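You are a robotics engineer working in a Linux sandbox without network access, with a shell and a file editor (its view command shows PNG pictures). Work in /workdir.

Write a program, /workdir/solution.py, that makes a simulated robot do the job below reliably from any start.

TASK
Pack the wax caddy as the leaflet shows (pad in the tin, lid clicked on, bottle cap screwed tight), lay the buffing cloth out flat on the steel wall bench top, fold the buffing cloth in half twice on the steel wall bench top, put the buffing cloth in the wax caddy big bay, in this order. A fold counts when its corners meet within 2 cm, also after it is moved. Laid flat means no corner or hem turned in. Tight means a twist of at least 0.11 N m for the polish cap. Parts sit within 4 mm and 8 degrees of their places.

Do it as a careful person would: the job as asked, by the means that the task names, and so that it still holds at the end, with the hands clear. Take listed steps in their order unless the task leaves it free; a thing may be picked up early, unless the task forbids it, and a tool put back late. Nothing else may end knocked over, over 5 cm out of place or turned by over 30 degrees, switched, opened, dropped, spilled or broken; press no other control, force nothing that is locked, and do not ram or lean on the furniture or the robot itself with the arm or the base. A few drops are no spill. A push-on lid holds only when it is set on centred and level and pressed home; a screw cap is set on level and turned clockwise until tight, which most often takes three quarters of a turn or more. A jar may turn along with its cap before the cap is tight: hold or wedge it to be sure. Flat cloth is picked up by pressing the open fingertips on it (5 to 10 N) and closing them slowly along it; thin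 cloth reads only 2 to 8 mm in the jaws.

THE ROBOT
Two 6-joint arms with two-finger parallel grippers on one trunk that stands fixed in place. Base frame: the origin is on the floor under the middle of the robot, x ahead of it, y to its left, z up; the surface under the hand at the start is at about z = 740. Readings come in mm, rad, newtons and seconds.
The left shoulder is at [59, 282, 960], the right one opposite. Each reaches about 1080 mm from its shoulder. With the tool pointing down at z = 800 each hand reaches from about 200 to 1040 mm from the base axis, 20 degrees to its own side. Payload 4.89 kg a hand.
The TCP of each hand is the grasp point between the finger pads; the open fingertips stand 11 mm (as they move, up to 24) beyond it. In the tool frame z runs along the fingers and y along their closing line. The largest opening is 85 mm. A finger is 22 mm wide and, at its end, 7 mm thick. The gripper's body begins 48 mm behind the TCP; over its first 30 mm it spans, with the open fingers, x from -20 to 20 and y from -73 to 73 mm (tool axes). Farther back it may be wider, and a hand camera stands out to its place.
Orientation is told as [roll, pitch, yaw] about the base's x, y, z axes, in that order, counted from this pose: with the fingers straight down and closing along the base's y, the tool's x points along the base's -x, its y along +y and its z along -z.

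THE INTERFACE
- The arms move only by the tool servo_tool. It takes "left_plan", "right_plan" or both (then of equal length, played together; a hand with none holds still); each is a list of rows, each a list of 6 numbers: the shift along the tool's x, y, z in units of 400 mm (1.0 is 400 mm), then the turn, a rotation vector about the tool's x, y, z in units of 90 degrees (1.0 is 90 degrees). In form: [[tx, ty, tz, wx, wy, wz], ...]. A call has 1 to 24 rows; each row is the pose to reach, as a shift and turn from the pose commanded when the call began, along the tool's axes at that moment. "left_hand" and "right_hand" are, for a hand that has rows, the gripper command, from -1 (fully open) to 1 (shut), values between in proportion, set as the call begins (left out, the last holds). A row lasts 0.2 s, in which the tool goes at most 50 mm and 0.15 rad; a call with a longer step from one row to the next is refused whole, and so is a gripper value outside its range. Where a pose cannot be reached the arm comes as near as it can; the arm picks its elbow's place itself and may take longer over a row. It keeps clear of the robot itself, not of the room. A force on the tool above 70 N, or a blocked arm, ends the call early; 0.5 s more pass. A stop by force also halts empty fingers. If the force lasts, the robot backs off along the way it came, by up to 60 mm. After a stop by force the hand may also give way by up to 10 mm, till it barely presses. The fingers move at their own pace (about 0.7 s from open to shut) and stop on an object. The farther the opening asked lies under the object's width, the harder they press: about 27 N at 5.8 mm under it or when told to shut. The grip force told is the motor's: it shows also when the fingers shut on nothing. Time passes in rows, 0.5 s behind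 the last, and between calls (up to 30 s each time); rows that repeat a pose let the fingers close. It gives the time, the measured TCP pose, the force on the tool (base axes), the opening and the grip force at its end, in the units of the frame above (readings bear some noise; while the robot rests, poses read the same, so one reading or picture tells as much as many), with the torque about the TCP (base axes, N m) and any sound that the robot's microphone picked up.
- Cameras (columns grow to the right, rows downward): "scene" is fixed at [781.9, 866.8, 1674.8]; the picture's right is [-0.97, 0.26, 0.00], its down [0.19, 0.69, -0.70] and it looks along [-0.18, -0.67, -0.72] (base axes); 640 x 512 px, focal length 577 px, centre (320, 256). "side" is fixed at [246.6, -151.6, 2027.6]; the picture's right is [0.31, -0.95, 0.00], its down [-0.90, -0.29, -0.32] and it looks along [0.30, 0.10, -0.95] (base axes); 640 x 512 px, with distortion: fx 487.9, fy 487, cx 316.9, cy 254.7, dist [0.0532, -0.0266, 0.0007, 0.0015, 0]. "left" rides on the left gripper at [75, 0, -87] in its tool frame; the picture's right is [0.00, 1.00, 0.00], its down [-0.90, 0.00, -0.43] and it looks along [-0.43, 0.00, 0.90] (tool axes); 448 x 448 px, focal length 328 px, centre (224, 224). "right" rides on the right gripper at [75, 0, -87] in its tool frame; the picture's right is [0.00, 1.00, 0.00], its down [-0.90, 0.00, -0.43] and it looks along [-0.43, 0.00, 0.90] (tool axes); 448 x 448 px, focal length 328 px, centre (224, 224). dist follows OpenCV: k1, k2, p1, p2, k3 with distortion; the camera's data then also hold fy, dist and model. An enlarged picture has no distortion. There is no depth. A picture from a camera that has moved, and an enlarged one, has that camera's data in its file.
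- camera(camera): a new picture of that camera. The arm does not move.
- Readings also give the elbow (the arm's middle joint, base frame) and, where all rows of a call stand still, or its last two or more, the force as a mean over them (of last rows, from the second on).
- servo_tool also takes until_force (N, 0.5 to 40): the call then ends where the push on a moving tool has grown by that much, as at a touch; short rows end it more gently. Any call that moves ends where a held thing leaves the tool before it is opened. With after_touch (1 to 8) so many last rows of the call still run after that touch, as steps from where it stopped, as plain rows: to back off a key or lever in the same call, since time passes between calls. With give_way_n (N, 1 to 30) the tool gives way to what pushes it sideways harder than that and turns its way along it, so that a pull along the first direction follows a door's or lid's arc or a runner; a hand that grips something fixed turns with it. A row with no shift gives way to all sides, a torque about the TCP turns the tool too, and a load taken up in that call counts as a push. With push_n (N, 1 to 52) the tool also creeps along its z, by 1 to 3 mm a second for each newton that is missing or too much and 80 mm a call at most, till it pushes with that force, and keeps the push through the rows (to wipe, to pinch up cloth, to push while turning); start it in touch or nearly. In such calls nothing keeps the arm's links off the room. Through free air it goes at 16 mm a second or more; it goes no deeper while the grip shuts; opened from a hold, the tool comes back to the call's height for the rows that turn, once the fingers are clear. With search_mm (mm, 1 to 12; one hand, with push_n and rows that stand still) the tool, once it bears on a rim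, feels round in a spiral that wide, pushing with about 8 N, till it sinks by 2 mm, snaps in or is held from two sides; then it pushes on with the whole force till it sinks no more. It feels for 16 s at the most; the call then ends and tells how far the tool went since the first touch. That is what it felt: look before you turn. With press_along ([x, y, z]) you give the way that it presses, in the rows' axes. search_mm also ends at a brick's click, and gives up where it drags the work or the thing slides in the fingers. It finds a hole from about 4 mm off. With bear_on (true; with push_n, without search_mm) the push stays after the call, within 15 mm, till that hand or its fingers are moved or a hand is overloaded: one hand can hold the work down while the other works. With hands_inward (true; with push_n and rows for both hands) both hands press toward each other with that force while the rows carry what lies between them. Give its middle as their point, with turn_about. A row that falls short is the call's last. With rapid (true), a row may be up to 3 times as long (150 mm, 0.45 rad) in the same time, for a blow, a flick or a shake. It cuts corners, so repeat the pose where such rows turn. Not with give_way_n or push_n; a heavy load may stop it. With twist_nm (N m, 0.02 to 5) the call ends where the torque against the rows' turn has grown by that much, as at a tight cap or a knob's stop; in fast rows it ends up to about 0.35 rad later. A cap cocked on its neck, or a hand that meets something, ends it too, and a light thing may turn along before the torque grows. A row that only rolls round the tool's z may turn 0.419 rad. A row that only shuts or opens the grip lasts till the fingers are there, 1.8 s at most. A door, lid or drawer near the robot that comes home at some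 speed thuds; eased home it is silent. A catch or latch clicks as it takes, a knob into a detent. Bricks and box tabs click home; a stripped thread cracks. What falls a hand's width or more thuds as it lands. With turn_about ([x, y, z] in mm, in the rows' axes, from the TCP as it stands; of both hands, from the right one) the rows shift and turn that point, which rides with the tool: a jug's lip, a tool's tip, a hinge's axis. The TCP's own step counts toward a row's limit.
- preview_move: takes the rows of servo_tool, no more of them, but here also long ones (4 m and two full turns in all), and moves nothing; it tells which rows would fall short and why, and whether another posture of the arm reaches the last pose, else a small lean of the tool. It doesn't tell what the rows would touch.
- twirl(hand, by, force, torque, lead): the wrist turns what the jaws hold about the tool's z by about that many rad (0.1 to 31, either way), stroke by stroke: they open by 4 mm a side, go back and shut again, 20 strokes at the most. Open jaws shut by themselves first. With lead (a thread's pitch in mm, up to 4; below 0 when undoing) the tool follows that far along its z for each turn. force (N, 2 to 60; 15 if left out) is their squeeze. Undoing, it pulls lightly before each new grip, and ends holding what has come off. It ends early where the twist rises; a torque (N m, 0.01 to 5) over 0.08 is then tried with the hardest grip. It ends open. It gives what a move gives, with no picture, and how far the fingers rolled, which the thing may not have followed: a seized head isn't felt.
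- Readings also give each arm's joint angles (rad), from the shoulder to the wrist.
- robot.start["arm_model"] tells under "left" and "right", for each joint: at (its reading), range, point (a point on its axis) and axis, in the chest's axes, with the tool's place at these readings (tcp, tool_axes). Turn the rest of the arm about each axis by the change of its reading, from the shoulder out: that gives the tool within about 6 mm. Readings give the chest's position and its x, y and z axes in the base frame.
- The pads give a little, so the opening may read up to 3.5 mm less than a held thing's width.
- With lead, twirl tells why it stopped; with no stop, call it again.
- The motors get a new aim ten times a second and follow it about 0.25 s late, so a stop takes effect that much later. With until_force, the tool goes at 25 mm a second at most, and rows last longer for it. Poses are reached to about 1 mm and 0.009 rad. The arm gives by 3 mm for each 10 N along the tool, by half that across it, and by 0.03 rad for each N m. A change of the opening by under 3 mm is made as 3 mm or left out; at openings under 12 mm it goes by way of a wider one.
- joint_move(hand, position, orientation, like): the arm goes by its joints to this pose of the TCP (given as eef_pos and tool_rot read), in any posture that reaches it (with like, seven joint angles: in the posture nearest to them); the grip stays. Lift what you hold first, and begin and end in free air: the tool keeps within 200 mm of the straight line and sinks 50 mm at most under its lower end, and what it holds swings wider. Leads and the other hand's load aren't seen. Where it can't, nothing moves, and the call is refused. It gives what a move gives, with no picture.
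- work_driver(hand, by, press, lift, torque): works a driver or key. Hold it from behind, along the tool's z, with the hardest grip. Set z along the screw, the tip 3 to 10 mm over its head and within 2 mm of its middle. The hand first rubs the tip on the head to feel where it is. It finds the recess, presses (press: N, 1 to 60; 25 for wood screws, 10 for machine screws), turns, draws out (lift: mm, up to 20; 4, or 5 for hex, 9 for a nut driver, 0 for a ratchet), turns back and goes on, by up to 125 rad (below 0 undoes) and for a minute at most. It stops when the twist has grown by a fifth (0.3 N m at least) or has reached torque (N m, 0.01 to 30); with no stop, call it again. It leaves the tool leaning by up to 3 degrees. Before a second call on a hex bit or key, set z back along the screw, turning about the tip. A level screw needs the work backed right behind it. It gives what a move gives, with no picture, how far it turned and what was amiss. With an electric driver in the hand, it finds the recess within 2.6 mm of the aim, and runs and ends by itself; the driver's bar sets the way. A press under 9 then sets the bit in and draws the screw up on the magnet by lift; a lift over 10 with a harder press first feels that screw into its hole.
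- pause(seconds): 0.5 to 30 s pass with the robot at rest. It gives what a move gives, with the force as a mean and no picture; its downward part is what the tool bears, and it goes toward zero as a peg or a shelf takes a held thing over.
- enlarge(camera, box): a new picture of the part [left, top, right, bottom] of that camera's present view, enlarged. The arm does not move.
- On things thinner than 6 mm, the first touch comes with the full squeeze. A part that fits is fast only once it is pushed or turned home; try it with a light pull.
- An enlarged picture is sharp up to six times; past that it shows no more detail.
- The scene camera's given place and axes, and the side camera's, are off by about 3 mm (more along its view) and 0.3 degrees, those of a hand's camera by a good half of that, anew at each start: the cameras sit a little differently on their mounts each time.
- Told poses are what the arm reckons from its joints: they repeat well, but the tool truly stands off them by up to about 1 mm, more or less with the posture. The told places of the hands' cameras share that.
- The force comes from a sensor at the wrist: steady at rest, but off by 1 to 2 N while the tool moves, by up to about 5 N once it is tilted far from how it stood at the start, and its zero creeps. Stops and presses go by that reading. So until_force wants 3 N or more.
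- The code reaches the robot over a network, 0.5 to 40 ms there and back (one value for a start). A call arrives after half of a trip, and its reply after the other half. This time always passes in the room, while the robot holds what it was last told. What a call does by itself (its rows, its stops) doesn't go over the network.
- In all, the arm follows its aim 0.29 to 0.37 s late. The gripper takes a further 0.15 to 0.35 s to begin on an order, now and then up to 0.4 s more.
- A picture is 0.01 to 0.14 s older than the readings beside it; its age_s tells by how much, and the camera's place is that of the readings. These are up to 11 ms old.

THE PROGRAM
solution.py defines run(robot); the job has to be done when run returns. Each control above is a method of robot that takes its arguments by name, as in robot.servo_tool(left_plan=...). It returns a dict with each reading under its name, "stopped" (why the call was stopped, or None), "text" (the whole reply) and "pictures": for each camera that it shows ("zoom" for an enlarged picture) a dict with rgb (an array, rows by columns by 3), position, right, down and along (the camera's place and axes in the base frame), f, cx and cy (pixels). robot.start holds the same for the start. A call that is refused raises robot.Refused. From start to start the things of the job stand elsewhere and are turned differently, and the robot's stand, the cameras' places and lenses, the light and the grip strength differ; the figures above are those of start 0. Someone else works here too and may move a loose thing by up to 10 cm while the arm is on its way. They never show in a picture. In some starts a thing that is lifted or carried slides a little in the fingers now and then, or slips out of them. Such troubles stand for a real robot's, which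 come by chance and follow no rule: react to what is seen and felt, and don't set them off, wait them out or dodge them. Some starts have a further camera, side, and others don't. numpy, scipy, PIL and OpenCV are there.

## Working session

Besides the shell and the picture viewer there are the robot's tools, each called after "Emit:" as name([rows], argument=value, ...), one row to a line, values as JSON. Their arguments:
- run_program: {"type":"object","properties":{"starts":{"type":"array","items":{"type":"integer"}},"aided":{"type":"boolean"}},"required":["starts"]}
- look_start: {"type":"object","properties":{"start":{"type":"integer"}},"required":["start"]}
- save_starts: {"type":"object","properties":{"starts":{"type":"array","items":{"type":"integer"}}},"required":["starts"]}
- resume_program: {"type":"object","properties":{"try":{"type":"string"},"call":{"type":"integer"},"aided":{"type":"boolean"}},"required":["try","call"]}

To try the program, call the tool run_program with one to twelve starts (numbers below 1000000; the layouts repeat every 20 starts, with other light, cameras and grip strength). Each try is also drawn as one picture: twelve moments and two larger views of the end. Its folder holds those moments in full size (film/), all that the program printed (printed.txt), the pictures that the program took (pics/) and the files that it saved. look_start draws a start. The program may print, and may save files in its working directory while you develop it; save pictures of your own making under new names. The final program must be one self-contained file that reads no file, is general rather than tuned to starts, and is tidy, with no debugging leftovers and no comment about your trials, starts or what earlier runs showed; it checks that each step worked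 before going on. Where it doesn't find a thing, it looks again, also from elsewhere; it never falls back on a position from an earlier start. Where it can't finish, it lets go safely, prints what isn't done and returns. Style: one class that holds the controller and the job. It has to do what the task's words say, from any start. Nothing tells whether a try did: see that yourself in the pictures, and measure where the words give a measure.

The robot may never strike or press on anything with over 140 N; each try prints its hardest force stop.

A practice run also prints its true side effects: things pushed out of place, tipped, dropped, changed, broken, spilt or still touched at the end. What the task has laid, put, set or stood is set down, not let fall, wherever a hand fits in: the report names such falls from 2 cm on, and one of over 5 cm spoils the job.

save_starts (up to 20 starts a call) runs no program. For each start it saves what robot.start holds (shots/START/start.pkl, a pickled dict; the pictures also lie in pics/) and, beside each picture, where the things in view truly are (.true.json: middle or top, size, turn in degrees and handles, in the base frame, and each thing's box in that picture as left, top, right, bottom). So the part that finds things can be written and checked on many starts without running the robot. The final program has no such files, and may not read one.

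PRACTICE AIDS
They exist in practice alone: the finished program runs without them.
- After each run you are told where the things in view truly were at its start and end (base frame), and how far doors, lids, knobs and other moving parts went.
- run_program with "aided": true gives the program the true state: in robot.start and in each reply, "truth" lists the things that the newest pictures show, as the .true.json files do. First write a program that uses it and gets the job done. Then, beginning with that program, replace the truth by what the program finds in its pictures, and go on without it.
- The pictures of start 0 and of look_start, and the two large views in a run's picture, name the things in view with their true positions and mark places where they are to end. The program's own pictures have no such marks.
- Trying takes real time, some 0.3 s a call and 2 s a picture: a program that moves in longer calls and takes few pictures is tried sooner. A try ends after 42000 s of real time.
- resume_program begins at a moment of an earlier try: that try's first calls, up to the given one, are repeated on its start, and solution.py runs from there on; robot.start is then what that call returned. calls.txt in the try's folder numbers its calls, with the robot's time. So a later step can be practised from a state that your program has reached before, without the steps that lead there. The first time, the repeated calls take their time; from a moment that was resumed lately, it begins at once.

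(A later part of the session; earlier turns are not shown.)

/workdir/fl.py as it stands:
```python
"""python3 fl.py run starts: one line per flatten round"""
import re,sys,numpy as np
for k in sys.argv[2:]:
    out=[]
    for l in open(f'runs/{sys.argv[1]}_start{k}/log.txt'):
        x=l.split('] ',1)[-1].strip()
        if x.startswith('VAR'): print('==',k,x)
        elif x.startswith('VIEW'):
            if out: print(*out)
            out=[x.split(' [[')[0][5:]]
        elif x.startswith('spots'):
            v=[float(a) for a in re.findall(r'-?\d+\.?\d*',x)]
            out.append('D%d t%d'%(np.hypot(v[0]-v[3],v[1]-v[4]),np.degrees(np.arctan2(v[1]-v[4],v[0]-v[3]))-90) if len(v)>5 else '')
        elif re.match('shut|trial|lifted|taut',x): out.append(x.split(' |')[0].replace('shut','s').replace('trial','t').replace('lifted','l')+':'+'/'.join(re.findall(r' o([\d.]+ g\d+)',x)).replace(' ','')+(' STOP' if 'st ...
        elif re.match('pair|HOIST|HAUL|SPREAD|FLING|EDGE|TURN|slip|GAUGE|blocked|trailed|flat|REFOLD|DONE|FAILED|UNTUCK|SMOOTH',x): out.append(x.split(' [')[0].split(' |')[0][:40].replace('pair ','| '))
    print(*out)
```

Emit:
run_program(starts=[76,77,78,79,80,81,82,83,84,85,86,87], aided=true)

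```text
start 76: the program ran to its end; ended at 319 s after 222 calls; force stops 0; side effects: none; picture: runs/046_start76/film.png
truly, at the start (base frame, mm): paste wax tin middle [390.0, 90.0, 759.0], turned -141.0 degrees; polish bottle middle [397.0, 353.0, 784.0], turned -170.0 degrees; detail brush middle [406.0, 175.0, 778.0], turned -149.0 degrees; applicator pad middle [581.0, 107.0, 748.0], turned -98.0 degrees; wax tin lid middle [497.0, 33.0, 752.0], turned 34.0 degrees; polish cap middle [483.0, 145.0, 748.0], turned -101.0 degrees; buffing cloth middle [722.0, 420.0, 756.0], its own corners [[801.0, 490.0, 741.0], [815.0, 385.0, 758.0], [606.0, 362.0, 741.0], [727.0, 507.0, 741.0]], 31% lying open; steel wall bench top top [580.0, 5.0, 740.0], turned -90.0 degrees; wax caddy big bay top [591.0, -330.0, 744.0], turned -90.0 degrees; leaflet middle [805.0, 26.0, 873.0], turned -92.0 degrees; wax caddy middle [630.0, -330.0, 755.0], turned -90.0 degrees
truly, at the end (base frame, mm): paste wax tin middle [414.0, 555.0, 759.0], turned -144.0 degrees; polish bottle middle [274.0, 568.0, 784.0], turned -169.0 degrees; detail brush middle [344.0, 555.0, 778.0], turned -146.0 degrees; applicator pad middle [345.0, 486.0, 748.0], turned -101.0 degrees; wax tin lid middle [282.0, 469.0, 752.0], turned 35.0 degrees; polish cap middle [416.0, 486.0, 748.0], turned -102.0 degrees; buffing cloth middle [586.0, -315.0, 748.0], its own corners [[521.0, -234.0, 749.0], [523.0, -237.0, 745.0], [523.0, -260.0, 752.0], [527.0, -235.0, 753.0]], 26% lying open; steel wall bench top top [580.0, 5.0, 740.0], turned -90.0 degrees; wax caddy big bay top [591.0, -330.0, 744.0], turned -90.0 degrees; wax caddy middle [630.0, -330.0, 755.0], turned -90.0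 degrees; wing nut middle [510.0, 820.0, 750.0], turned -90.0 degrees

start 77: the program ran to its end; ended at 454 s after 304 calls; force stops 0; side effects: none; picture: runs/046_start77/film.png
truly, at the start (base frame, mm): paste wax tin middle [315.0, 226.0, 759.0], turned -13.0 degrees; polish bottle middle [381.0, 89.0, 784.0], turned -30.0 degrees; detail brush middle [553.0, -55.0, 778.0], turned 151.0 degrees; applicator pad middle [484.0, 33.0, 748.0], turned 39.0 degrees; wax tin lid middle [482.0, 159.0, 752.0], turned 117.0 degrees; polish cap middle [477.0, 271.0, 748.0], turned -117.0 degrees; buffing cloth middle [750.0, 304.0, 754.0], its own corners [[784.0, 355.0, 741.0], [851.0, 304.0, 755.0], [657.0, 223.0, 741.0], [699.0, 378.0, 741.0]], 31% lying open; steel wall bench top top [580.0, -45.0, 740.0], turned -90.0 degrees; wax caddy big bay top [591.0, -380.0, 744.0], turned -90.0 degrees; wax caddy middle [630.0, -380.0, 755.0], turned -90.0 degrees; leaflet middle [859.0, 15.0, 873.0], turned -95.0 degrees
truly, at the end (base frame, mm): paste wax tin middle [354.0, 505.0, 759.0], turned -11.0 degrees; polish bottle middle [282.0, 506.0, 784.0], turned -32.0 degrees; detail brush middle [273.0, -571.0, 778.0], turned 143.0 degrees; applicator pad middle [311.0, 476.0, 748.0], turned -102.0 degrees; wax tin lid middle [423.0, 501.0, 752.0], turned 123.0 degrees; polish cap middle [352.0, 435.0, 748.0], turned -118.0 degrees; buffing cloth middle [630.0, -38.0, 748.0], its own corners [[687.0, 145.0, 741.0], [485.0, 23.0, 741.0], [540.0, -102.0, 755.0], [585.0, -114.0, 765.0]], 50% lying open; steel wall bench top top [580.0, -45.0, 740.0], turned -90.0 degrees; wax caddy big bay top [591.0, -380.0, 744.0], turned -90.0 degrees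; wax caddy middle [630.0, -380.0, 755.0], turned -90.0 degrees

start 78: the program ran to its end; ended at 470 s after 304 calls; force stops 0; side effects: none; picture: runs/046_start78/film.png
truly, at the start (base frame, mm): paste wax tin middle [320.0, 237.0, 759.0], turned 85.0 degrees; polish bottle middle [487.0, 449.0, 784.0], turned -90.0 degrees; detail brush middle [359.0, 311.0, 778.0], turned 103.0 degrees; applicator pad middle [695.0, 40.0, 748.0], turned -94.0 degrees; wax tin lid middle [352.0, -2.0, 752.0], turned -88.0 degrees; polish cap middle [461.0, -25.0, 748.0], turned 28.0 degrees; buffing cloth middle [647.0, 357.0, 755.0], its own corners [[679.0, 415.0, 741.0], [747.0, 368.0, 759.0], [571.0, 273.0, 741.0], [628.0, 433.0, 748.0]], 31% lying open; steel wall bench top top [580.0, 5.0, 740.0], turned -90.0 degrees; wax caddy big bay top [591.0, -330.0, 744.0], turned -90.0 degrees; wax caddy middle [630.0, -330.0, 755.0], turned -90.0 degrees; leaflet middle [860.0, 94.0, 873.0], turned -86.0 degrees
truly, at the end (base frame, mm): paste wax tin middle [423.0, 561.0, 759.0], turned 84.0 degrees; polish bottle middle [280.0, 558.0, 784.0], turned -90.0 degrees; detail brush middle [352.0, 558.0, 778.0], turned 101.0 degrees; applicator pad middle [293.0, 482.0, 748.0], turned -99.0 degrees; wax tin lid middle [269.0, -504.0, 752.0], turned -82.0 degrees; polish cap middle [338.0, -518.0, 748.0], turned 30.0 degrees; buffing cloth middle [427.0, 56.0, 744.0], its own corners [[295.0, 202.0, 741.0], [560.0, 197.0, 741.0], [563.0, -93.0, 746.0], [289.0, -81.0, 744.0]], 90% lying open; steel wall bench top top [580.0, 5.0, 740.0], turned -90.0 degrees; wax caddy big bay top [591.0, -330.0, 744.0], turned -90.0 degrees; wax caddy middle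 [630.0, -330.0, 755.0], turned -90.0 degrees; wing nut middle [510.0, 820.0, 750.0], turned -90.0 degrees

start 79: the program ran to its end; ended at 424 s after 292 calls; force stops 0; side effects: none; picture: runs/046_start79/film.png
truly, at the start (base frame, mm): paste wax tin middle [517.0, 154.0, 759.0], turned 170.0 degrees; polish bottle middle [335.0, 163.0, 784.0], turned 176.0 degrees; detail brush middle [423.0, 234.0, 778.0], turned 117.0 degrees; applicator pad middle [672.0, 44.0, 748.0], turned -36.0 degrees; wax tin lid middle [581.0, -56.0, 752.0], turned 124.0 degrees; polish cap middle [535.0, 450.0, 748.0], turned -15.0 degrees; buffing cloth middle [708.0, 355.0, 755.0], its own corners [[755.0, 401.0, 741.0], [800.0, 330.0, 763.0], [601.0, 277.0, 741.0], [707.0, 441.0, 741.0]], 31% lying open; steel wall bench top top [580.0, -45.0, 740.0], turned -90.0 degrees; wax caddy big bay top [591.0, -380.0, 744.0], turned -90.0 degrees; wax caddy middle [630.0, -380.0, 755.0], turned -90.0 degrees; leaflet middle [838.0, 11.0, 873.0], turned -95.0 degrees
truly, at the end (base frame, mm): paste wax tin middle [419.0, 505.0, 759.0], turned 169.0 degrees; polish bottle middle [279.0, 504.0, 784.0], turned 175.0 degrees; detail brush middle [351.0, 505.0, 778.0], turned 119.0 degrees; applicator pad middle [281.0, 436.0, 748.0], turned -30.0 degrees; wax tin lid middle [268.0, -580.0, 752.0], turned 123.0 degrees; polish cap middle [535.0, 450.0, 748.0], turned -15.0 degrees; buffing cloth middle [539.0, 10.0, 745.0], its own corners [[678.0, 57.0, 752.0], [678.0, 74.0, 741.0], [403.0, 88.0, 741.0], [413.0, 91.0, 744.0]], 47% lying open; steel wall bench top top [580.0, -45.0, 740.0], turned -90.0 degrees; wax caddy big bay top [591.0, -380.0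, 744.0], turned -90.0 degrees; wing nut middle [510.0, 770.0, 750.0], turned -90.0 degrees; wax caddy middle [630.0, -380.0, 755.0], turned -90.0 degrees; tall head nut middle [510.0, 830.0, 754.0], turned -90.0 degrees; air cleaner lid middle [590.0, 800.0, 746.0], turned -90.0 degrees

start 80: the program ran to its end; ended at 431 s after 290 calls; force stops 0; side effects: none; picture: runs/046_start80/film.png
truly, at the start (base frame, mm): paste wax tin middle [597.0, 390.0, 759.0], turned 129.0 degrees; polish bottle middle [530.0, 265.0, 784.0], turned 117.0 degrees; detail brush middle [672.0, 163.0, 778.0], turned -102.0 degrees; applicator pad middle [622.0, -25.0, 748.0], turned 128.0 degrees; wax tin lid middle [555.0, 167.0, 752.0], turned 110.0 degrees; polish cap middle [729.0, 4.0, 748.0], turned -41.0 degrees; buffing cloth middle [817.0, 313.0, 755.0], its own corners [[843.0, 354.0, 741.0], [905.0, 299.0, 758.0], [734.0, 218.0, 742.0], [780.0, 389.0, 741.0]], 30% lying open; steel wall bench top top [680.0, -45.0, 740.0], turned -90.0 degrees; wax caddy big bay top [691.0, -380.0, 744.0], turned -90.0 degrees; leaflet middle [936.0, -19.0, 873.0], turned -93.0 degrees
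truly, at the end (base frame, mm): paste wax tin middle [598.0, 410.0, 759.0], turned 151.0 degrees; polish bottle middle [384.0, 510.0, 784.0], turned 118.0 degrees; detail brush middle [451.0, 502.0, 778.0], turned -104.0 degrees; applicator pad middle [374.0, -574.0, 748.0], turned 124.0 degrees; wax tin lid middle [385.0, 429.0, 752.0], turned 109.0 degrees; polish cap middle [443.0, -576.0, 748.0], turned -38.0 degrees; buffing cloth middle [683.0, 24.0, 746.0], its own corners [[769.0, -138.0, 741.0], [547.0, 3.0, 745.0], [774.0, 115.0, 741.0], [775.0, 137.0, 741.0]], 54% lying open; steel wall bench top top [680.0, -45.0, 740.0], turned -90.0 degrees; wax caddy big bay top [691.0, -380.0, 744.0], turned -90.0 degrees; wing nut middle [610.0, 770.0, 750.0], turned -90.0 degrees

start 81: the program ran to its end; ended at 434 s after 302 calls; force stops 0; side effects: none; picture: runs/046_start81/film.png
truly, at the start (base frame, mm): paste wax tin middle [470.0, 152.0, 759.0], turned 173.0 degrees; polish bottle middle [583.0, 319.0, 784.0], turned 53.0 degrees; detail brush middle [505.0, 300.0, 778.0], turned 169.0 degrees; applicator pad middle [590.0, 191.0, 748.0], turned -29.0 degrees; wax tin lid middle [423.0, 361.0, 752.0], turned -121.0 degrees; polish cap middle [430.0, 280.0, 748.0], turned -138.0 degrees; buffing cloth middle [786.0, 321.0, 756.0], its own corners [[857.0, 378.0, 741.0], [867.0, 270.0, 757.0], [672.0, 303.0, 741.0], [789.0, 418.0, 741.0]], 31% lying open; steel wall bench top top [630.0, -45.0, 740.0], turned -90.0 degrees; wax caddy big bay top [641.0, -380.0, 744.0], turned -90.0 degrees; leaflet middle [900.0, -16.0, 873.0], turned -89.0 degrees; wax caddy middle [680.0, -380.0, 755.0], turned -90.0 degrees
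truly, at the end (base frame, mm): paste wax tin middle [471.0, 498.0, 759.0], turned 162.0 degrees; polish bottle middle [329.0, 505.0, 784.0], turned 55.0 degrees; detail brush middle [398.0, 503.0, 778.0], turned 169.0 degrees; applicator pad middle [397.0, 433.0, 748.0], turned -32.0 degrees; wax tin lid middle [329.0, 443.0, 752.0], turned -122.0 degrees; polish cap middle [470.0, 430.0, 748.0], turned -142.0 degrees; buffing cloth middle [556.0, 21.0, 743.0], its own corners [[406.0, 86.0, 747.0], [698.0, 98.0, 742.0], [699.0, 92.0, 741.0], [406.0, 81.0, 741.0]], 51% lying open; steel wall bench top top [630.0, -45.0, 740.0], turned -90.0 degrees; wax caddy big bay top [641.0, -380.0, 744.0], turned -90.0 degrees; leaflet middle [900.0, -16.0, 873.0], turned -89.0 degrees; wax caddy middle [680.0, -380.0, 755.0], turned -90.0 degrees

start 82: the program ran to its end; ended at 419 s after 288 calls; force stops 1, the hardest at 542 N; side effects: none; picture: runs/046_start82/film.png
truly, at the start (base frame, mm): paste wax tin middle [665.0, 128.0, 759.0], turned -11.0 degrees; polish bottle middle [497.0, 400.0, 784.0], turned 56.0 degrees; detail brush middle [473.0, 272.0, 778.0], turned 120.0 degrees; applicator pad middle [567.0, -28.0, 748.0], turned 129.0 degrees; wax tin lid middle [533.0, 161.0, 752.0], turned -38.0 degrees; polish cap middle [607.0, 279.0, 748.0], turned -63.0 degrees; buffing cloth middle [801.0, 382.0, 755.0], its own corners [[849.0, 439.0, 741.0], [905.0, 379.0, 760.0], [717.0, 322.0, 742.0], [752.0, 449.0, 741.0]], 30% lying open; steel wall bench top top [680.0, 5.0, 740.0], turned -90.0 degrees; wax caddy big bay top [691.0, -330.0, 744.0], turned -90.0 degrees; wax caddy middle [730.0, -330.0, 755.0], turned -90.0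 degrees
truly, at the end (base frame, mm): paste wax tin middle [520.0, 559.0, 759.0], turned -11.0 degrees; polish bottle middle [378.0, 564.0, 784.0], turned 52.0 degrees; detail brush middle [451.0, 561.0, 778.0], turned 124.0 degrees; applicator pad middle [370.0, -516.0, 748.0], turned 128.0 degrees; wax tin lid middle [382.0, 487.0, 752.0], turned -35.0 degrees; polish cap middle [449.0, 492.0, 748.0], turned -65.0 degrees; buffing cloth middle [627.0, 52.0, 742.0], its own corners [[486.0, -99.0, 741.0], [490.0, 194.0, 756.0], [772.0, 201.0, 741.0], [773.0, -91.0, 741.0]], 97% lying open; steel wall bench top top [680.0, 5.0, 740.0], turned -90.0 degrees; wax caddy big bay top [691.0, -330.0, 744.0], turned -90.0 degrees

start 83: the program ran to its end; ended at 447 s after 298 calls; force stops 0; side effects: none; picture: runs/046_start83/film.png
truly, at the start (base frame, mm): paste wax tin middle [344.0, -13.0, 759.0], turned -151.0 degrees; polish bottle middle [374.0, 242.0, 784.0], turned -1.0 degrees; detail brush middle [645.0, 124.0, 778.0], turned -98.0 degrees; applicator pad middle [719.0, 142.0, 748.0], turned -101.0 degrees; wax tin lid middle [513.0, -6.0, 752.0], turned -98.0 degrees; polish cap middle [614.0, 341.0, 748.0], turned 8.0 degrees; buffing cloth middle [750.0, 306.0, 755.0], its own corners [[789.0, 347.0, 741.0], [849.0, 297.0, 753.0], [647.0, 235.0, 741.0], [713.0, 392.0, 741.0]], 32% lying open; steel wall bench top top [630.0, -45.0, 740.0], turned -90.0 degrees; wax caddy big bay top [641.0, -380.0, 744.0], turned -90.0 degrees; wax caddy middle [680.0, -380.0, 755.0], turned -90.0 degrees; leaflet middle [908.0, 39.0, 873.0], turned -86.0 degrees
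truly, at the end (base frame, mm): paste wax tin middle [312.0, -574.0, 759.0], turned -151.0 degrees; polish bottle middle [327.0, 505.0, 784.0], turned -1.0 degrees; detail brush middle [398.0, 504.0, 778.0], turned -101.0 degrees; applicator pad middle [462.0, 502.0, 748.0], turned -102.0 degrees; wax tin lid middle [388.0, -565.0, 752.0], turned -98.0 degrees; polish cap middle [326.0, 437.0, 748.0], turned 9.0 degrees; buffing cloth middle [415.0, 8.0, 748.0], its own corners [[470.0, -123.0, 752.0], [474.0, -93.0, 741.0], [409.0, 134.0, 745.0], [433.0, 116.0, 741.0]], 41% lying open; steel wall bench top top [630.0, -45.0, 740.0], turned -90.0 degrees; wax caddy big bay top [641.0, -380.0, 744.0], turned -90.0 degrees; wing nut middle [560.0, 770.0, 750.0], turned -90.0 degrees; wax caddy middle [680.0, -380.0, 755.0], turned -90.0 degrees; tall head nut middle [560.0, 830.0, 754.0], turned -90.0 degrees

start 84: the program ran to its end; ended at 469 s after 306 calls; force stops 0; side effects: none; picture: runs/046_start84/film.png
truly, at the start (base frame, mm): paste wax tin middle [478.0, 35.0, 759.0], turned 59.0 degrees; polish bottle middle [514.0, 334.0, 784.0], turned -104.0 degrees; detail brush middle [409.0, 270.0, 778.0], turned 115.0 degrees; applicator pad middle [410.0, 118.0, 748.0], turned 113.0 degrees; wax tin lid middle [658.0, 84.0, 752.0], turned -117.0 degrees; polish cap middle [560.0, 126.0, 748.0], turned -124.0 degrees; buffing cloth middle [687.0, 382.0, 754.0], its own corners [[722.0, 429.0, 741.0], [790.0, 377.0, 753.0], [604.0, 307.0, 741.0], [634.0, 451.0, 741.0]], 33% lying open; steel wall bench top top [580.0, 5.0, 740.0], turned -90.0 degrees; wax caddy big bay top [591.0, -330.0, 744.0], turned -90.0 degrees;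 wax caddy middle [630.0, -330.0, 755.0], turned -90.0 degrees; leaflet middle [857.0, 51.0, 873.0], turned -92.0 degrees
truly, at the end (base frame, mm): paste wax tin middle [415.0, 557.0, 759.0], turned 56.0 degrees; polish bottle middle [278.0, 568.0, 784.0], turned -102.0 degrees; detail brush middle [352.0, 556.0, 778.0], turned 118.0 degrees; applicator pad middle [350.0, 488.0, 748.0], turned 113.0 degrees; wax tin lid middle [279.0, 487.0, 752.0], turned -119.0 degrees; polish cap middle [416.0, 486.0, 748.0], turned -127.0 degrees; buffing cloth middle [365.0, 67.0, 747.0], its own corners [[532.0, 19.0, 745.0], [317.0, -107.0, 745.0], [375.0, 125.0, 744.0], [406.0, 202.0, 741.0]], 57% lying open; steel wall bench top top [580.0, 5.0, 740.0], turned -90.0 degrees; wax caddy big bay top [591.0, -330.0, 744.0], turned -90.0 degrees; wax caddy middle [630.0, -330.0, 755.0], turned -90.0 degrees; wing nut middle [510.0, 820.0, 750.0], turned -90.0 degrees

start 85: the program ran to its end; ended at 402 s after 272 calls; force stops 0; side effects: none; picture: runs/046_start85/film.png
truly, at the start (base frame, mm): paste wax tin middle [663.0, 386.0, 759.0], turned -168.0 degrees; polish bottle middle [537.0, 373.0, 784.0], turned -19.0 degrees; detail brush middle [593.0, 313.0, 778.0], turned -116.0 degrees; applicator pad middle [796.0, -22.0, 748.0], turned -65.0 degrees; wax tin lid middle [595.0, 28.0, 752.0], turned -163.0 degrees; polish cap middle [459.0, 127.0, 748.0], turned 60.0 degrees; buffing cloth middle [824.0, 311.0, 757.0], its own corners [[868.0, 378.0, 741.0], [912.0, 295.0, 753.0], [723.0, 238.0, 742.0], [807.0, 396.0, 741.0]], 31% lying open; steel wall bench top top [680.0, -45.0, 740.0], turned -90.0 degrees; wax caddy big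 bay top [691.0, -380.0, 744.0], turned -90.0 degrees; wax caddy middle [730.0, -380.0, 755.0], turned -90.0 degrees
truly, at the end (base frame, mm): paste wax tin middle [521.0, 507.0, 759.0], turned -169.0 degrees; polish bottle middle [377.0, 505.0, 784.0], turned -19.0 degrees; detail brush middle [448.0, 506.0, 778.0], turned -118.0 degrees; applicator pad middle [364.0, -567.0, 748.0], turned -67.0 degrees; wax tin lid middle [375.0, 435.0, 752.0], turned -164.0 degrees; polish cap middle [445.0, 436.0, 748.0], turned 61.0 degrees; buffing cloth middle [630.0, 7.0, 742.0], its own corners [[778.0, 153.0, 742.0], [779.0, -138.0, 743.0], [486.0, -144.0, 741.0], [498.0, 138.0, 762.0]], 99% lying open; steel wall bench top top [680.0, -45.0, 740.0], turned -90.0 degrees; wax caddy big bay top [691.0, -380.0, 744.0], turned -90.0 degrees; wing nut middle [610.0, 770.0, 750.0], turned -90.0 degrees

start 86: the program ran to its end; ended at 449 s after 300 calls; force stops 0; side effects: none; picture: runs/046_start86/film.png
truly, at the start (base frame, mm): paste wax tin middle [650.0, -6.0, 759.0], turned -145.0 degrees; polish bottle middle [304.0, 206.0, 784.0], turned -78.0 degrees; detail brush middle [589.0, 395.0, 778.0], turned 1.0 degrees; applicator pad middle [488.0, 105.0, 748.0], turned -40.0 degrees; wax tin lid middle [442.0, 279.0, 752.0], turned -15.0 degrees; polish cap middle [374.0, 361.0, 748.0], turned -137.0 degrees; buffing cloth middle [724.0, 301.0, 754.0], its own corners [[763.0, 344.0, 741.0], [825.0, 285.0, 763.0], [630.0, 220.0, 742.0], [684.0, 373.0, 741.0]], 31% lying open; steel wall bench top top [580.0, -45.0, 740.0], turned -90.0 degrees; wax caddy big bay top [591.0, -380.0, 744.0], turned -90.0 degrees; wax caddy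 middle [630.0, -380.0, 755.0], turned -90.0 degrees; leaflet middle [871.0, -34.0, 873.0], turned -91.0 degrees
truly, at the end (base frame, mm): paste wax tin middle [252.0, -568.0, 759.0], turned -152.0 degrees; polish bottle middle [280.0, 507.0, 784.0], turned -78.0 degrees; detail brush middle [351.0, 507.0, 778.0], turned 2.0 degrees; applicator pad middle [275.0, 445.0, 748.0], turned -37.0 degrees; wax tin lid middle [423.0, 504.0, 752.0], turned -13.0 degrees; polish cap middle [350.0, 439.0, 748.0], turned -137.0 degrees; buffing cloth middle [614.0, 87.0, 760.0], its own corners [[510.0, 42.0, 741.0], [561.0, 58.0, 742.0], [673.0, 200.0, 741.0], [654.0, 49.0, 742.0]], 23% lying open; steel wall bench top top [580.0, -45.0, 740.0], turned -90.0 degrees; wax caddy big bay top [591.0, -380.0, 744.0], turned -90.0 degrees; wing nut middle [510.0, 770.0, 750.0], turned -90.0 degrees; wax caddy middle [630.0, -380.0, 755.0], turned -90.0 degrees; tall head nut middle [510.0, 830.0, 754.0], turned -90.0 degrees; air cleaner lid middle [590.0, 800.0, 746.0], turned -90.0 degrees

start 87: the program ran to its end; ended at 426 s after 282 calls; force stops 2, the hardest at 257 N; side effects: none; picture: runs/046_start87/film.png
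truly, at the start (base frame, mm): paste wax tin middle [640.0, -124.0, 759.0], turned -176.0 degrees; polish bottle middle [434.0, 161.0, 784.0], turned 38.0 degrees; detail brush middle [603.0, 236.0, 778.0], turned -127.0 degrees; applicator pad middle [781.0, 43.0, 748.0], turned -166.0 degrees; wax tin lid middle [576.0, 116.0, 752.0], turned 156.0 degrees; polish cap middle [687.0, 273.0, 748.0], turned 59.0 degrees; buffing cloth middle [803.0, 330.0, 756.0], its own corners [[896.0, 383.0, 741.0], [886.0, 275.0, 755.0], [696.0, 309.0, 742.0], [802.0, 412.0, 741.0]], 31% lying open; steel wall bench top top [730.0, -95.0, 740.0], turned -90.0 degrees; wax caddy big bay top [741.0, -430.0, 744.0], turned -90.0 degrees; wax caddy middle [780.0, -430.0, 755.0], turned -90.0 degrees
truly, at the end (base frame, mm): paste wax tin middle [419.0, -618.0, 759.0], turned -169.0 degrees; polish bottle middle [426.0, 462.0, 784.0], turned 34.0 degrees; detail brush middle [497.0, 457.0, 778.0], turned -124.0 degrees; applicator pad middle [425.0, 384.0, 748.0], turned -169.0 degrees; wax tin lid middle [560.0, 457.0, 752.0], turned 155.0 degrees; polish cap middle [450.0, 128.0, 755.0], turned -157.0 degrees; buffing cloth middle [478.0, 85.0, 756.0], its own corners [[580.0, -27.0, 757.0], [509.0, 110.0, 741.0], [428.0, 200.0, 746.0], [540.0, 96.0, 741.0]], 27% lying open; steel wall bench top top [730.0, -95.0, 740.0], turned -90.0 degrees; wax caddy big bay top [741.0, -430.0, 744.0], turned -90.0 degrees
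```

```bash
cd /workdir; python3 fl.py 046 76 77 78 79 80 81 82 83 84 85 86 87 | sed -E 's/ (s|t|l):[0-9.g\/]+//g; s/ STOP//g; s/(taut [0-9]+):[0-9.g\/]+/\1/' | cut -c1-190
```

```text
== 76 VAR
p13 0.312 0.31 802.0 1.3T3 6.2 6.5T0 6.9T1 7.7 | 56.0 -1 HOIST  trailed
p18 0.322 0.32 792.0 1.4T3 4.1 4.3T1 6.0 8.0 | 7.0 -1 SPREAD D218 t-35 taut 330 FLING
p23 0.775 0.76 769.0 0.4T3 1.2T1 1.5T2 9.4 | 2.1 1 SPREAD D229 t-49 taut 213 FLING
p28 0.974 0.96 755.0 0.9T3 1.1T1 1.5T0 1.7T2 8.2 flat? side 279 dent 5 raised 3 True HAUL
p33 1.007 0.98 749.0 0.9T3 1.3T0 1.3T1 1.6T2 flat? side 292 dent 1 raised 3 True GAUGE p38 size D274 t-93 slip stop GAUGE p44 size  GAUGE p47 size DONE
== 77 VAR EAGER
p13 0.311 0.31 801.0 0.1T3 5.2 7.7 10.8 11.3 | 25.6 1 HOIST  trailed
p18 0.322 0.33 791.0 0.8T1 1.4T3 4.3 8.0 9.6 | 6.3 -1 SPREAD D227 t-40 taut 336 FLING
p23 0.450 0.46 778.0 0.3T2 0.7T1 0.9T3 2.6 2.6 | 1.3 1 SPREAD D233 t26 taut 213 FLING
p28 0.818 0.81 768.0 0.6T1 0.7T2 0.9T0 1.5T3 7.9 HAUL
p33 0.995 0.99 748.0 0.8T1 0.8T2 1.1T0 1.5T3 flat? side 291 dent 2 raised 3 True GAUGE p38 size D271 t-92 REFOLD
p41 0.400 0.52 753.0 0.5 2.0T3 2.2 4.3 | 5.5 -1 SPREAD D232 t-60 taut 217 EDGE
p46 0.333 0.34 766.0 0.2T2 2.2 3.4T3 3.4T1 3.8 | 4.4 1 SPREAD D226 t-22 taut 213 FLING
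p51 0.913 0.91 763.0 0.6T3 0.8T0 2.2T1 2.9T2 7.6 flat? side 257 dent 4 raised 6 True HAUL
p56 0.988 0.98 752.0 0.5T3 0.6T0 1.9T1 2.6T2 flat? side 285 dent 2 raised 6 True GAUGE p61 size D270 t-81 REFOLD
p64 0.398 0.5 753.0 0.8 1.0T0 2.7 4.5 | 7.1 -1 SPREAD D230 t-61 taut 216 EDGE FAILED Unfinished('the cloth could not b
== 78 VAR  ACROSS
p13 0.307 0.31 794.0 5.0 6.0 6.8T3 6.8T1 7.3 | 21.1 1 HOIST  trailed
p18 0.269 0.28 797.0 0.4T1 3.1 4.8T0 5.5 6.3 | 13.6 -1 HOIST  trailed
p23 0.320 0.33 783.0 0.4T1 0.7T0 2.2T3 2.3 5.2 | 4.4 -1 SPREAD D191 t53 taut 213 FLING
p28 0.658 0.66 766.0 0.6T1 2.0T3 4.7T2 6.2T0 6.3 | 3.1 -1 SPREAD D232 t-42 taut 281 FLING
p33 0.525 0.52 783.0 0.3T1 1.1T3 3.2 4.9T2 5.7 | 5.9 -1 SPREAD D293 t3 taut 375 FLING
p38 0.436 0.44 770.0 0.6T1 1.0T3 3.2 3.8 6.0T2 | 5.5 -1 SPREAD D173 t2 taut 173 FLING
p43 0.332 0.34 793.0 0.8T1 2.6 4.5 5.1 6.8 | 7.9 -1 SPREAD D251 t-15 taut 296 FLING
p48 0.506 0.51 782.0 1.1T1 3.9T2 8.9 | 6.8 1 SPREAD D188 t-41 slip stop
p53 0.516 0.52 782.0 0.7T1 2.5T2 7.9 | 8.8 -1 SPREAD D225 t-41 taut 231 EDGE
p58 0.747 0.73 770.0 1.6T0 4.6T3 6.2 7.0 8.4 | 6.5 1 SPREAD D224 t-8 taut 214 FLING FAILED Unfinished('the cloth could not b
== 79 VAR EAGER ACROSS
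p13 0.307 0.31 807.0 0.7T3 5.5 6.1 7.2T1 8.3 | 32.6 -1 HOIST  trailed
p18 0.295 0.31 795.0 0.5T1 0.5T3 3.5 4.7 5.3 | 8.7 -1 SPREAD D173 t-32 taut 277 FLING
p23 0.685 0.69 773.0 0.6T3 0.7T2 1.8T1 5.5 | 1.3 1 SPREAD D234 t-62 taut 212 FLING
p28 0.866 0.87 763.0 1.1T3 1.1T1 1.1T2 3.2T0 HAUL
p33 0.981 0.98 750.0 0.9T1 1.0T3 1.0T2 2.5T0 flat? side 287 dent 1 raised 5 True GAUGE p38 size D271 t-93 REFOLD
p41 0.395 0.51 755.0 0.8 3.4T0 3.7 5.2 | 9.7 -1 SPREAD D222 t59 taut 214 EDGE
p46 0.762 0.77 766.0 0.6T2 0.8T3 1.5T1 12.3 | 1.7 1 SPREAD D234 t-55 taut 212 FLING
p51 0.843 0.85 766.0 0.6T2 1.0T1 1.0T3 1.6T0 6.4 HAUL
p56 0.987 0.98 748.0 0.8T1 0.8T3 1.1T2 1.9T0 flat? side 288 dent 1 raised 5 True GAUGE p61 size D274 t-89 REFOLD
p64 0.397 0.5 754.0 0.7 2.9 3.2T0 5.0 | 9.4 -1 SPREAD D222 t60 slip stop FAILED Unfinished('the cloth could not b
== 80 VAR
slip stop
p13 0.303 0.3 804.0 0.6T3 5.8 5.9 8.6T1 9.3 | 45.3 1 HOIST  trailed
p18 0.351 0.36 794.0 1.2T1 1.3T3 4.1 9.2 | 7.4 -1 SPREAD D252 t-48 taut 360 FLING
p23 0.669 0.67 772.0 1.0T3 1.2T2 3.2T1 6.1 | 2.5 1 SPREAD D200 t-43 taut 213 FLING
p28 0.902 0.9 764.0 1.5T3 1.9T1 1.9T2 3.5 7.4 flat? side 266 dent 3 raised 3 False HAUL
p33 0.973 0.98 753.0 1.4T3 1.5T2 2.0T1 5.1 flat? side 280 dent 2 raised 11 True HAUL
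p38 0.991 1.0 750.0 1.4T2 1.5T3 1.8T1 1.8T0 flat? side 281 dent 1 raised 3 True GAUGE p43 size D273 t-91 REFOLD
p46 0.395 0.5 754.0 0.6 2.2T1 3.7 5.6 | 8.1 -1 SPREAD D212 t64
p51 0.490 0.5 754.0 1.1T1 1.8T3 4.6 4.9 | 6.9 -1 SPREAD D223 t-269 taut 215 FLING
p56 0.428 0.44 765.0 1.2 1.3T0 1.9T3 5.3 5.4 | 3.2 -1 SPREAD D231 t0 taut 214 EDGE
p61 0.560 0.56 768.0 1.5T0 1.6T1 1.8T3 2.1 | 3.4 -1 SPREAD D232 t0 taut 214 EDGE FAILED Unfinished('the cloth could not b
== 81 VAR EAGER
p13 0.305 0.31 805.0 0.4T3 4.9 7.2T1 7.4 8.4 | 49.4 -1 HOIST  trailed
p18 0.326 0.34 792.0 1.4T1 1.7T3 4.8 5.9 10.4 | 4.7 -1 SPREAD D251 t-49 taut 355 FLING
p23 0.588 0.6 771.0 0.3T3 1.2T2 2.3T1 10.5 | 2.0 1 SPREAD D180 t-37 taut 212 FLING
p28 0.863 0.88 768.0 0.4T0 1.1T3 1.2T1 1.3T2 9.8 HAUL
p33 0.982 0.99 746.0 0.3T0 0.7T3 1.7T2 1.7T1 flat? side 290 dent 1 raised 3 True GAUGE p38 size D270 t-90 REFOLD
p41 0.392 0.51 754.0 0.4 1.3T0 3.2 5.3 | 8.0 -1 SPREAD D230 t-63 taut 213 EDGE
p46 0.413 0.43 771.0 0.8T1 3.3 4.6T0 4.8T3 5.5 | 8.1 1 SPREAD D172 t42 taut 295 FLING
p51 0.466 0.48 767.0 1.3T3 2.6 2.9T0 4.3 4.5 | 4.9 1 SPREAD D223 t-62 taut 213 FLING
p56 0.835 0.85 764.0 1.2T3 1.4T0 1.4T2 1.6T1 7.0 HAUL
p61 0.975 0.99 749.0 1.3T0 1.4T1 1.6T3 1.9T2 flat? side 289 dent 3 raised 5 True GAUGE p66 size D268 t-96 REFOLD FAILED Unfinished('the cloth could not b
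== 82 VAR  ACROSS
p13 0.297 0.3 794.0 0.5T3 4.3 6.4 7.2T1 8.5 | 66.0 1 HOIST  trailed
p18 0.283 0.28 793.0 0.4T1 2.1T3 8.0 | 12.7 1 SPREAD D174 t-33 taut 315 FLING
p23 0.425 0.43 778.0 0.3T2 0.6T3 1.1T0 4.8 8.1 | 2.0 -1 SPREAD D227 t13 taut 212 FLING
p28 0.823 0.83 772.0 0.4T2 0.5T0 0.6T3 4.1T1 5.4 HAUL
p33 0.996 0.99 750.0 0.3T2 1.0T3 1.3T0 3.1T1 flat? side 290 dent 1 raised 6 True GAUGE p38 size D272 t-93 REFOLD
p41 0.511 0.52 749.0 0.9T2 0.9T0 1.3 2.9 | 2.6 -1 SPREAD D239 t89 taut 213 FLING
p46 0.443 0.44 761.0 0.9T2 1.5 1.9T0 6.0 6.1 | 4.2 -1 SPREAD D223 t3 taut 202 EDGE
p51 0.968 0.95 757.0 0.9T0 1.0T2 1.9T3 3.9T1 flat? side 277 dent 5 raised 8 True HAUL
p56 0.991 0.99 757.0 0.3T0 0.7T2 2.0T3 4.5 flat? side 283 dent 3 raised 12 True HAUL
p61 1.005 1.0 757.0 0.6T0 0.9T3 1.2T2 3.9T1 flat? side 288 dent 1 raised 8 True | 2.1 -1 SPREAD D237 t-4 taut 212 EDGE FAILED Unfinished('the cloth could not b
== 83 VAR EAGER ACROSS
p13 0.310 0.32 797.0 0.3T3 6.0T1 6.5 10.0 10.6 | 29.8 1 HOIST  trailed
p18 0.289 0.31 800.0 0.4T1 0.4T3 5.1 6.4 7.5 | 1.8 -1 SPREAD D219 t-33 taut 344 FLING
p23 0.376 0.4 783.0 1.0T2 1.5T3 1.7T1 3.2T0 5.1 | 3.0 1 SPREAD D197 t-27 taut 214 FLING
p28 0.839 0.85 765.0 0.9T3 1.0T2 1.2T1 1.6T0 9.2 HAUL
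p33 0.963 0.98 750.0 0.8T3 1.1T0 1.3T2 1.6T1 flat? side 284 dent 1 raised 3 True HAUL
p38 0.976 0.99 747.0 0.8T3 1.0T0 1.6T2 1.9T1 flat? side 290 dent 1 raised 3 True GAUGE p43 size D269 t-87 REFOLD
p46 0.393 0.5 754.0 0.3 2.0T0 3.4 5.7 | 9.2 -1 SPREAD D220 t61 taut 207 EDGE
p51 0.334 0.35 774.0 0.9 4.6 5.7 6.0 6.4 | 7.5 1 SPREAD D206 t27 taut 185 FLING
p56 0.360 0.37 779.0 1.2 3.5 4.1 6.0T0 7.5 | 4.8 1 SPREAD D215 t-1 taut 200 FLING
p61 0.387 0.41 782.0 1.7 3.1 3.6T1 6.2 7.7 | 4.8 1 SPREAD D235 t0 taut 215 FLING FAILED Unfinished('the cloth could not b
== 84 VAR
p13 0.323 0.33 790.0 0.8T3 3.0 4.9 5.0 6.1T1 | 33.6 1 HOIST  trailed
p18 0.334 0.34 787.0 0.5T1 1.2T3 4.7 5.2 6.6 | 2.7 -1 SPREAD D232 t-43 taut 356 FLING
p23 0.664 0.67 762.0 1.0T3 1.1T2 1.7T1 7.0 | 2.2 1 SPREAD D228 t-49 taut 214 FLING
p28 0.959 0.96 755.0 0.8T2 0.9T3 1.5T1 3.2T0 flat? side 281 dent 2 raised 7 True HAUL
p33 0.993 1.0 750.0 0.8T3 1.2T2 1.6T1 2.2T0 flat? side 290 dent 2 raised 5 True GAUGE p38 size D271 t-87 REFOLD
p41 0.508 0.52 754.0 1.1T3 1.4T0 4.0 4.6 | 3.4 -1 SPREAD D239 t89 taut 215 FLING
p46 0.460 0.47 760.0 1.3 1.5T3 2.1T0 4.3 4.5 | 5.6 -1 SPREAD D236 t0 taut 214 EDGE
p51 0.469 0.48 777.0 1.8T0 2.0T2 2.2 3.8 5.7 | 5.8 -1 SPREAD D237 t0 taut 214 EDGE
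p56 0.556 0.57 771.0 1.6T1 1.6 2.0T2 2.5T0 | 4.1 1 SPREAD D207 t-51 taut 242 FLING
p61 0.481 0.5 781.0 0.9T3 1.3T2 2.0T0 2.0 2.9T1 | 4.7 1 SPREAD D228 t3 taut 268 FLING FAILED Unfinished('the cloth could not b
== 85 VAR EAGER
p13 0.307 0.31 807.0 1.2T3 6.6 7.6T1 8.8 10.6 | 49.7 1 HOIST  trailed
p18 0.363 0.37 789.0 1.0T1 1.7T3 4.0T2 5.0 5.4 | 6.3 1 SPREAD D206 t-48 taut 334 FLING
p23 0.651 0.66 762.0 0.8T0 2.1T1 3.7 4.8 6.3 | 2.9 -1 SPREAD D231 t-49 taut 207 EDGE
p28 0.965 0.98 760.0 1.5T2 1.7T0 1.9T1 3.9 4.2 flat? side 269 dent 5 raised 6 False HAUL
p33 0.965 0.97 760.0 1.2T2 1.4T0 2.3T1 3.9 4.2 flat? side 272 dent 4 raised 7 False | 3.8 -1 SPREAD D222 t0 taut 213 EDGE
p38 0.965 0.99 760.0 1.2T0 2.0T2 2.2T1 4.2 4.5 flat? side 272 dent 8 raised 7 False HAUL
p43 0.967 0.98 761.0 1.0T0 1.4T2 2.4T1 5.7 flat? side 280 dent 6 raised 9 False | 3.5 -1 SPREAD D229 t0 taut 213 EDGE
p48 0.979 0.98 761.0 1.0T0 1.5T2 1.9T1 5.9T3 flat? side 285 dent 2 raised 14 False HAUL
p53 0.946 0.96 763.0 1.1T2 1.5T0 2.3 2.7T1 11.3 flat? side 249 dent 6 raised 5 True HAUL
p58 0.974 0.98 763.0 0.9T0 1.1T2 2.0T1 3.3T3 6.7 flat? side 261 dent 1 raised 4 False | 2.9 -1 SPREAD D234 t-2 taut 213 EDGE FAILED Unfinished('the cloth could not b
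== 86 VAR  ACROSS
p13 0.302 0.31 795.0 0.5T3 4.2 7.2 7.6 8.0 | 20.5 1 HOIST  trailed
p18 0.279 0.3 797.0 1.1T1 1.4T3 1.4T0 2.4 3.1 | 5.6 -1 SPREAD D159 t-29 taut 354 FLING
p23 0.631 0.61 785.0 0.3T2 1.3T1 1.9T3 11.9 | 2.2 1 SPREAD D182 t22 taut 180 FLING
p28 0.570 0.58 784.0 0.6T1 0.6T0 3.4 5.6 7.8 | 5.4 -1 SPREAD D176 t23 taut 167 FLING
p33 0.618 0.62 781.0 0.6T1 0.8T0 2.9 6.0 6.4T2 | 4.6 1 SPREAD D164 t0 taut 137 FLING
p38 0.650 0.66 768.0 0.5T0 0.5T2 0.7T1 4.2 5.1 | 1.8 1 SPREAD D194 t-1 taut 178 FLING
p43 0.624 0.64 787.0 0.6T0 0.7T1 2.1T2 3.6 7.7 | 5.0 -1 SPREAD D210 t3 taut 219 FLING
p48 0.331 0.35 779.0 0.3T0 0.5T2 5.1 5.8 6.0 | 3.7 -1 SPREAD D199 t-32 trailed
p53 0.201 0.21 806.0 0.6T2 3.9 4.5 5.9 7.2T0 | 20.5 1 HOIST  trailed
p58 0.184 0.2 803.0 1.5T2 3.6 4.7 4.8 5.9 | 22.2 1 HOIST  trailed FAILED Unfinished('the cloth could not b
== 87 VAR EAGER ACROSS
p13 0.399 0.41 793.0 0.6T1 0.6T0 0.9 3.2 4.8 | 15.8 1 HOIST  trailed
p18 0.316 0.33 808.0 0.7T3 0.9T1 0.9T0 4.2 4.6 | 2.6 -1 SPREAD D195 t-49 taut 333 FLING
p24 0.634 0.65 788.0 0.8T3 1.4T0 4.4 5.1 10.0 | 10.9 -1 SPREAD D223 t-13 taut 209 EDGE
p29 0.613 0.63 765.0 0.5T3 3.0 4.1 5.9 6.7 | 8.6 -1 SPREAD D226 t22 taut 218 EDGE
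p34 0.482 0.48 768.0 1.7T3 4.2 5.0 5.2 6.4 | 8.6 1 SPREAD D195 t-34 taut 182 FLING
p39 0.431 0.44 787.0 3.5 5.9 7.1 7.2 9.5 | 12.4 -1 SPREAD D164 t-23
p44 0.443 0.45 786.0 2.8T0 3.1 6.3 7.3 7.3 | 10.5 -1 SPREAD D186 t-14
p49 0.429 0.43 785.0 2.6T0 4.8 4.9 5.0 6.2 | 13.5 1 HOIST  trailed
p54 0.193 0.2 812.0 2.1T2 5.5 5.9 6.4T3 7.8 | 29.1 -1 HOIST  trailed
p59 0.203 0.21 804.0 0.6 6.4T0 6.5 8.2 8.5 | 14.2 1 HOIST  trailed FAILED Unfinished('the cloth could not b
```

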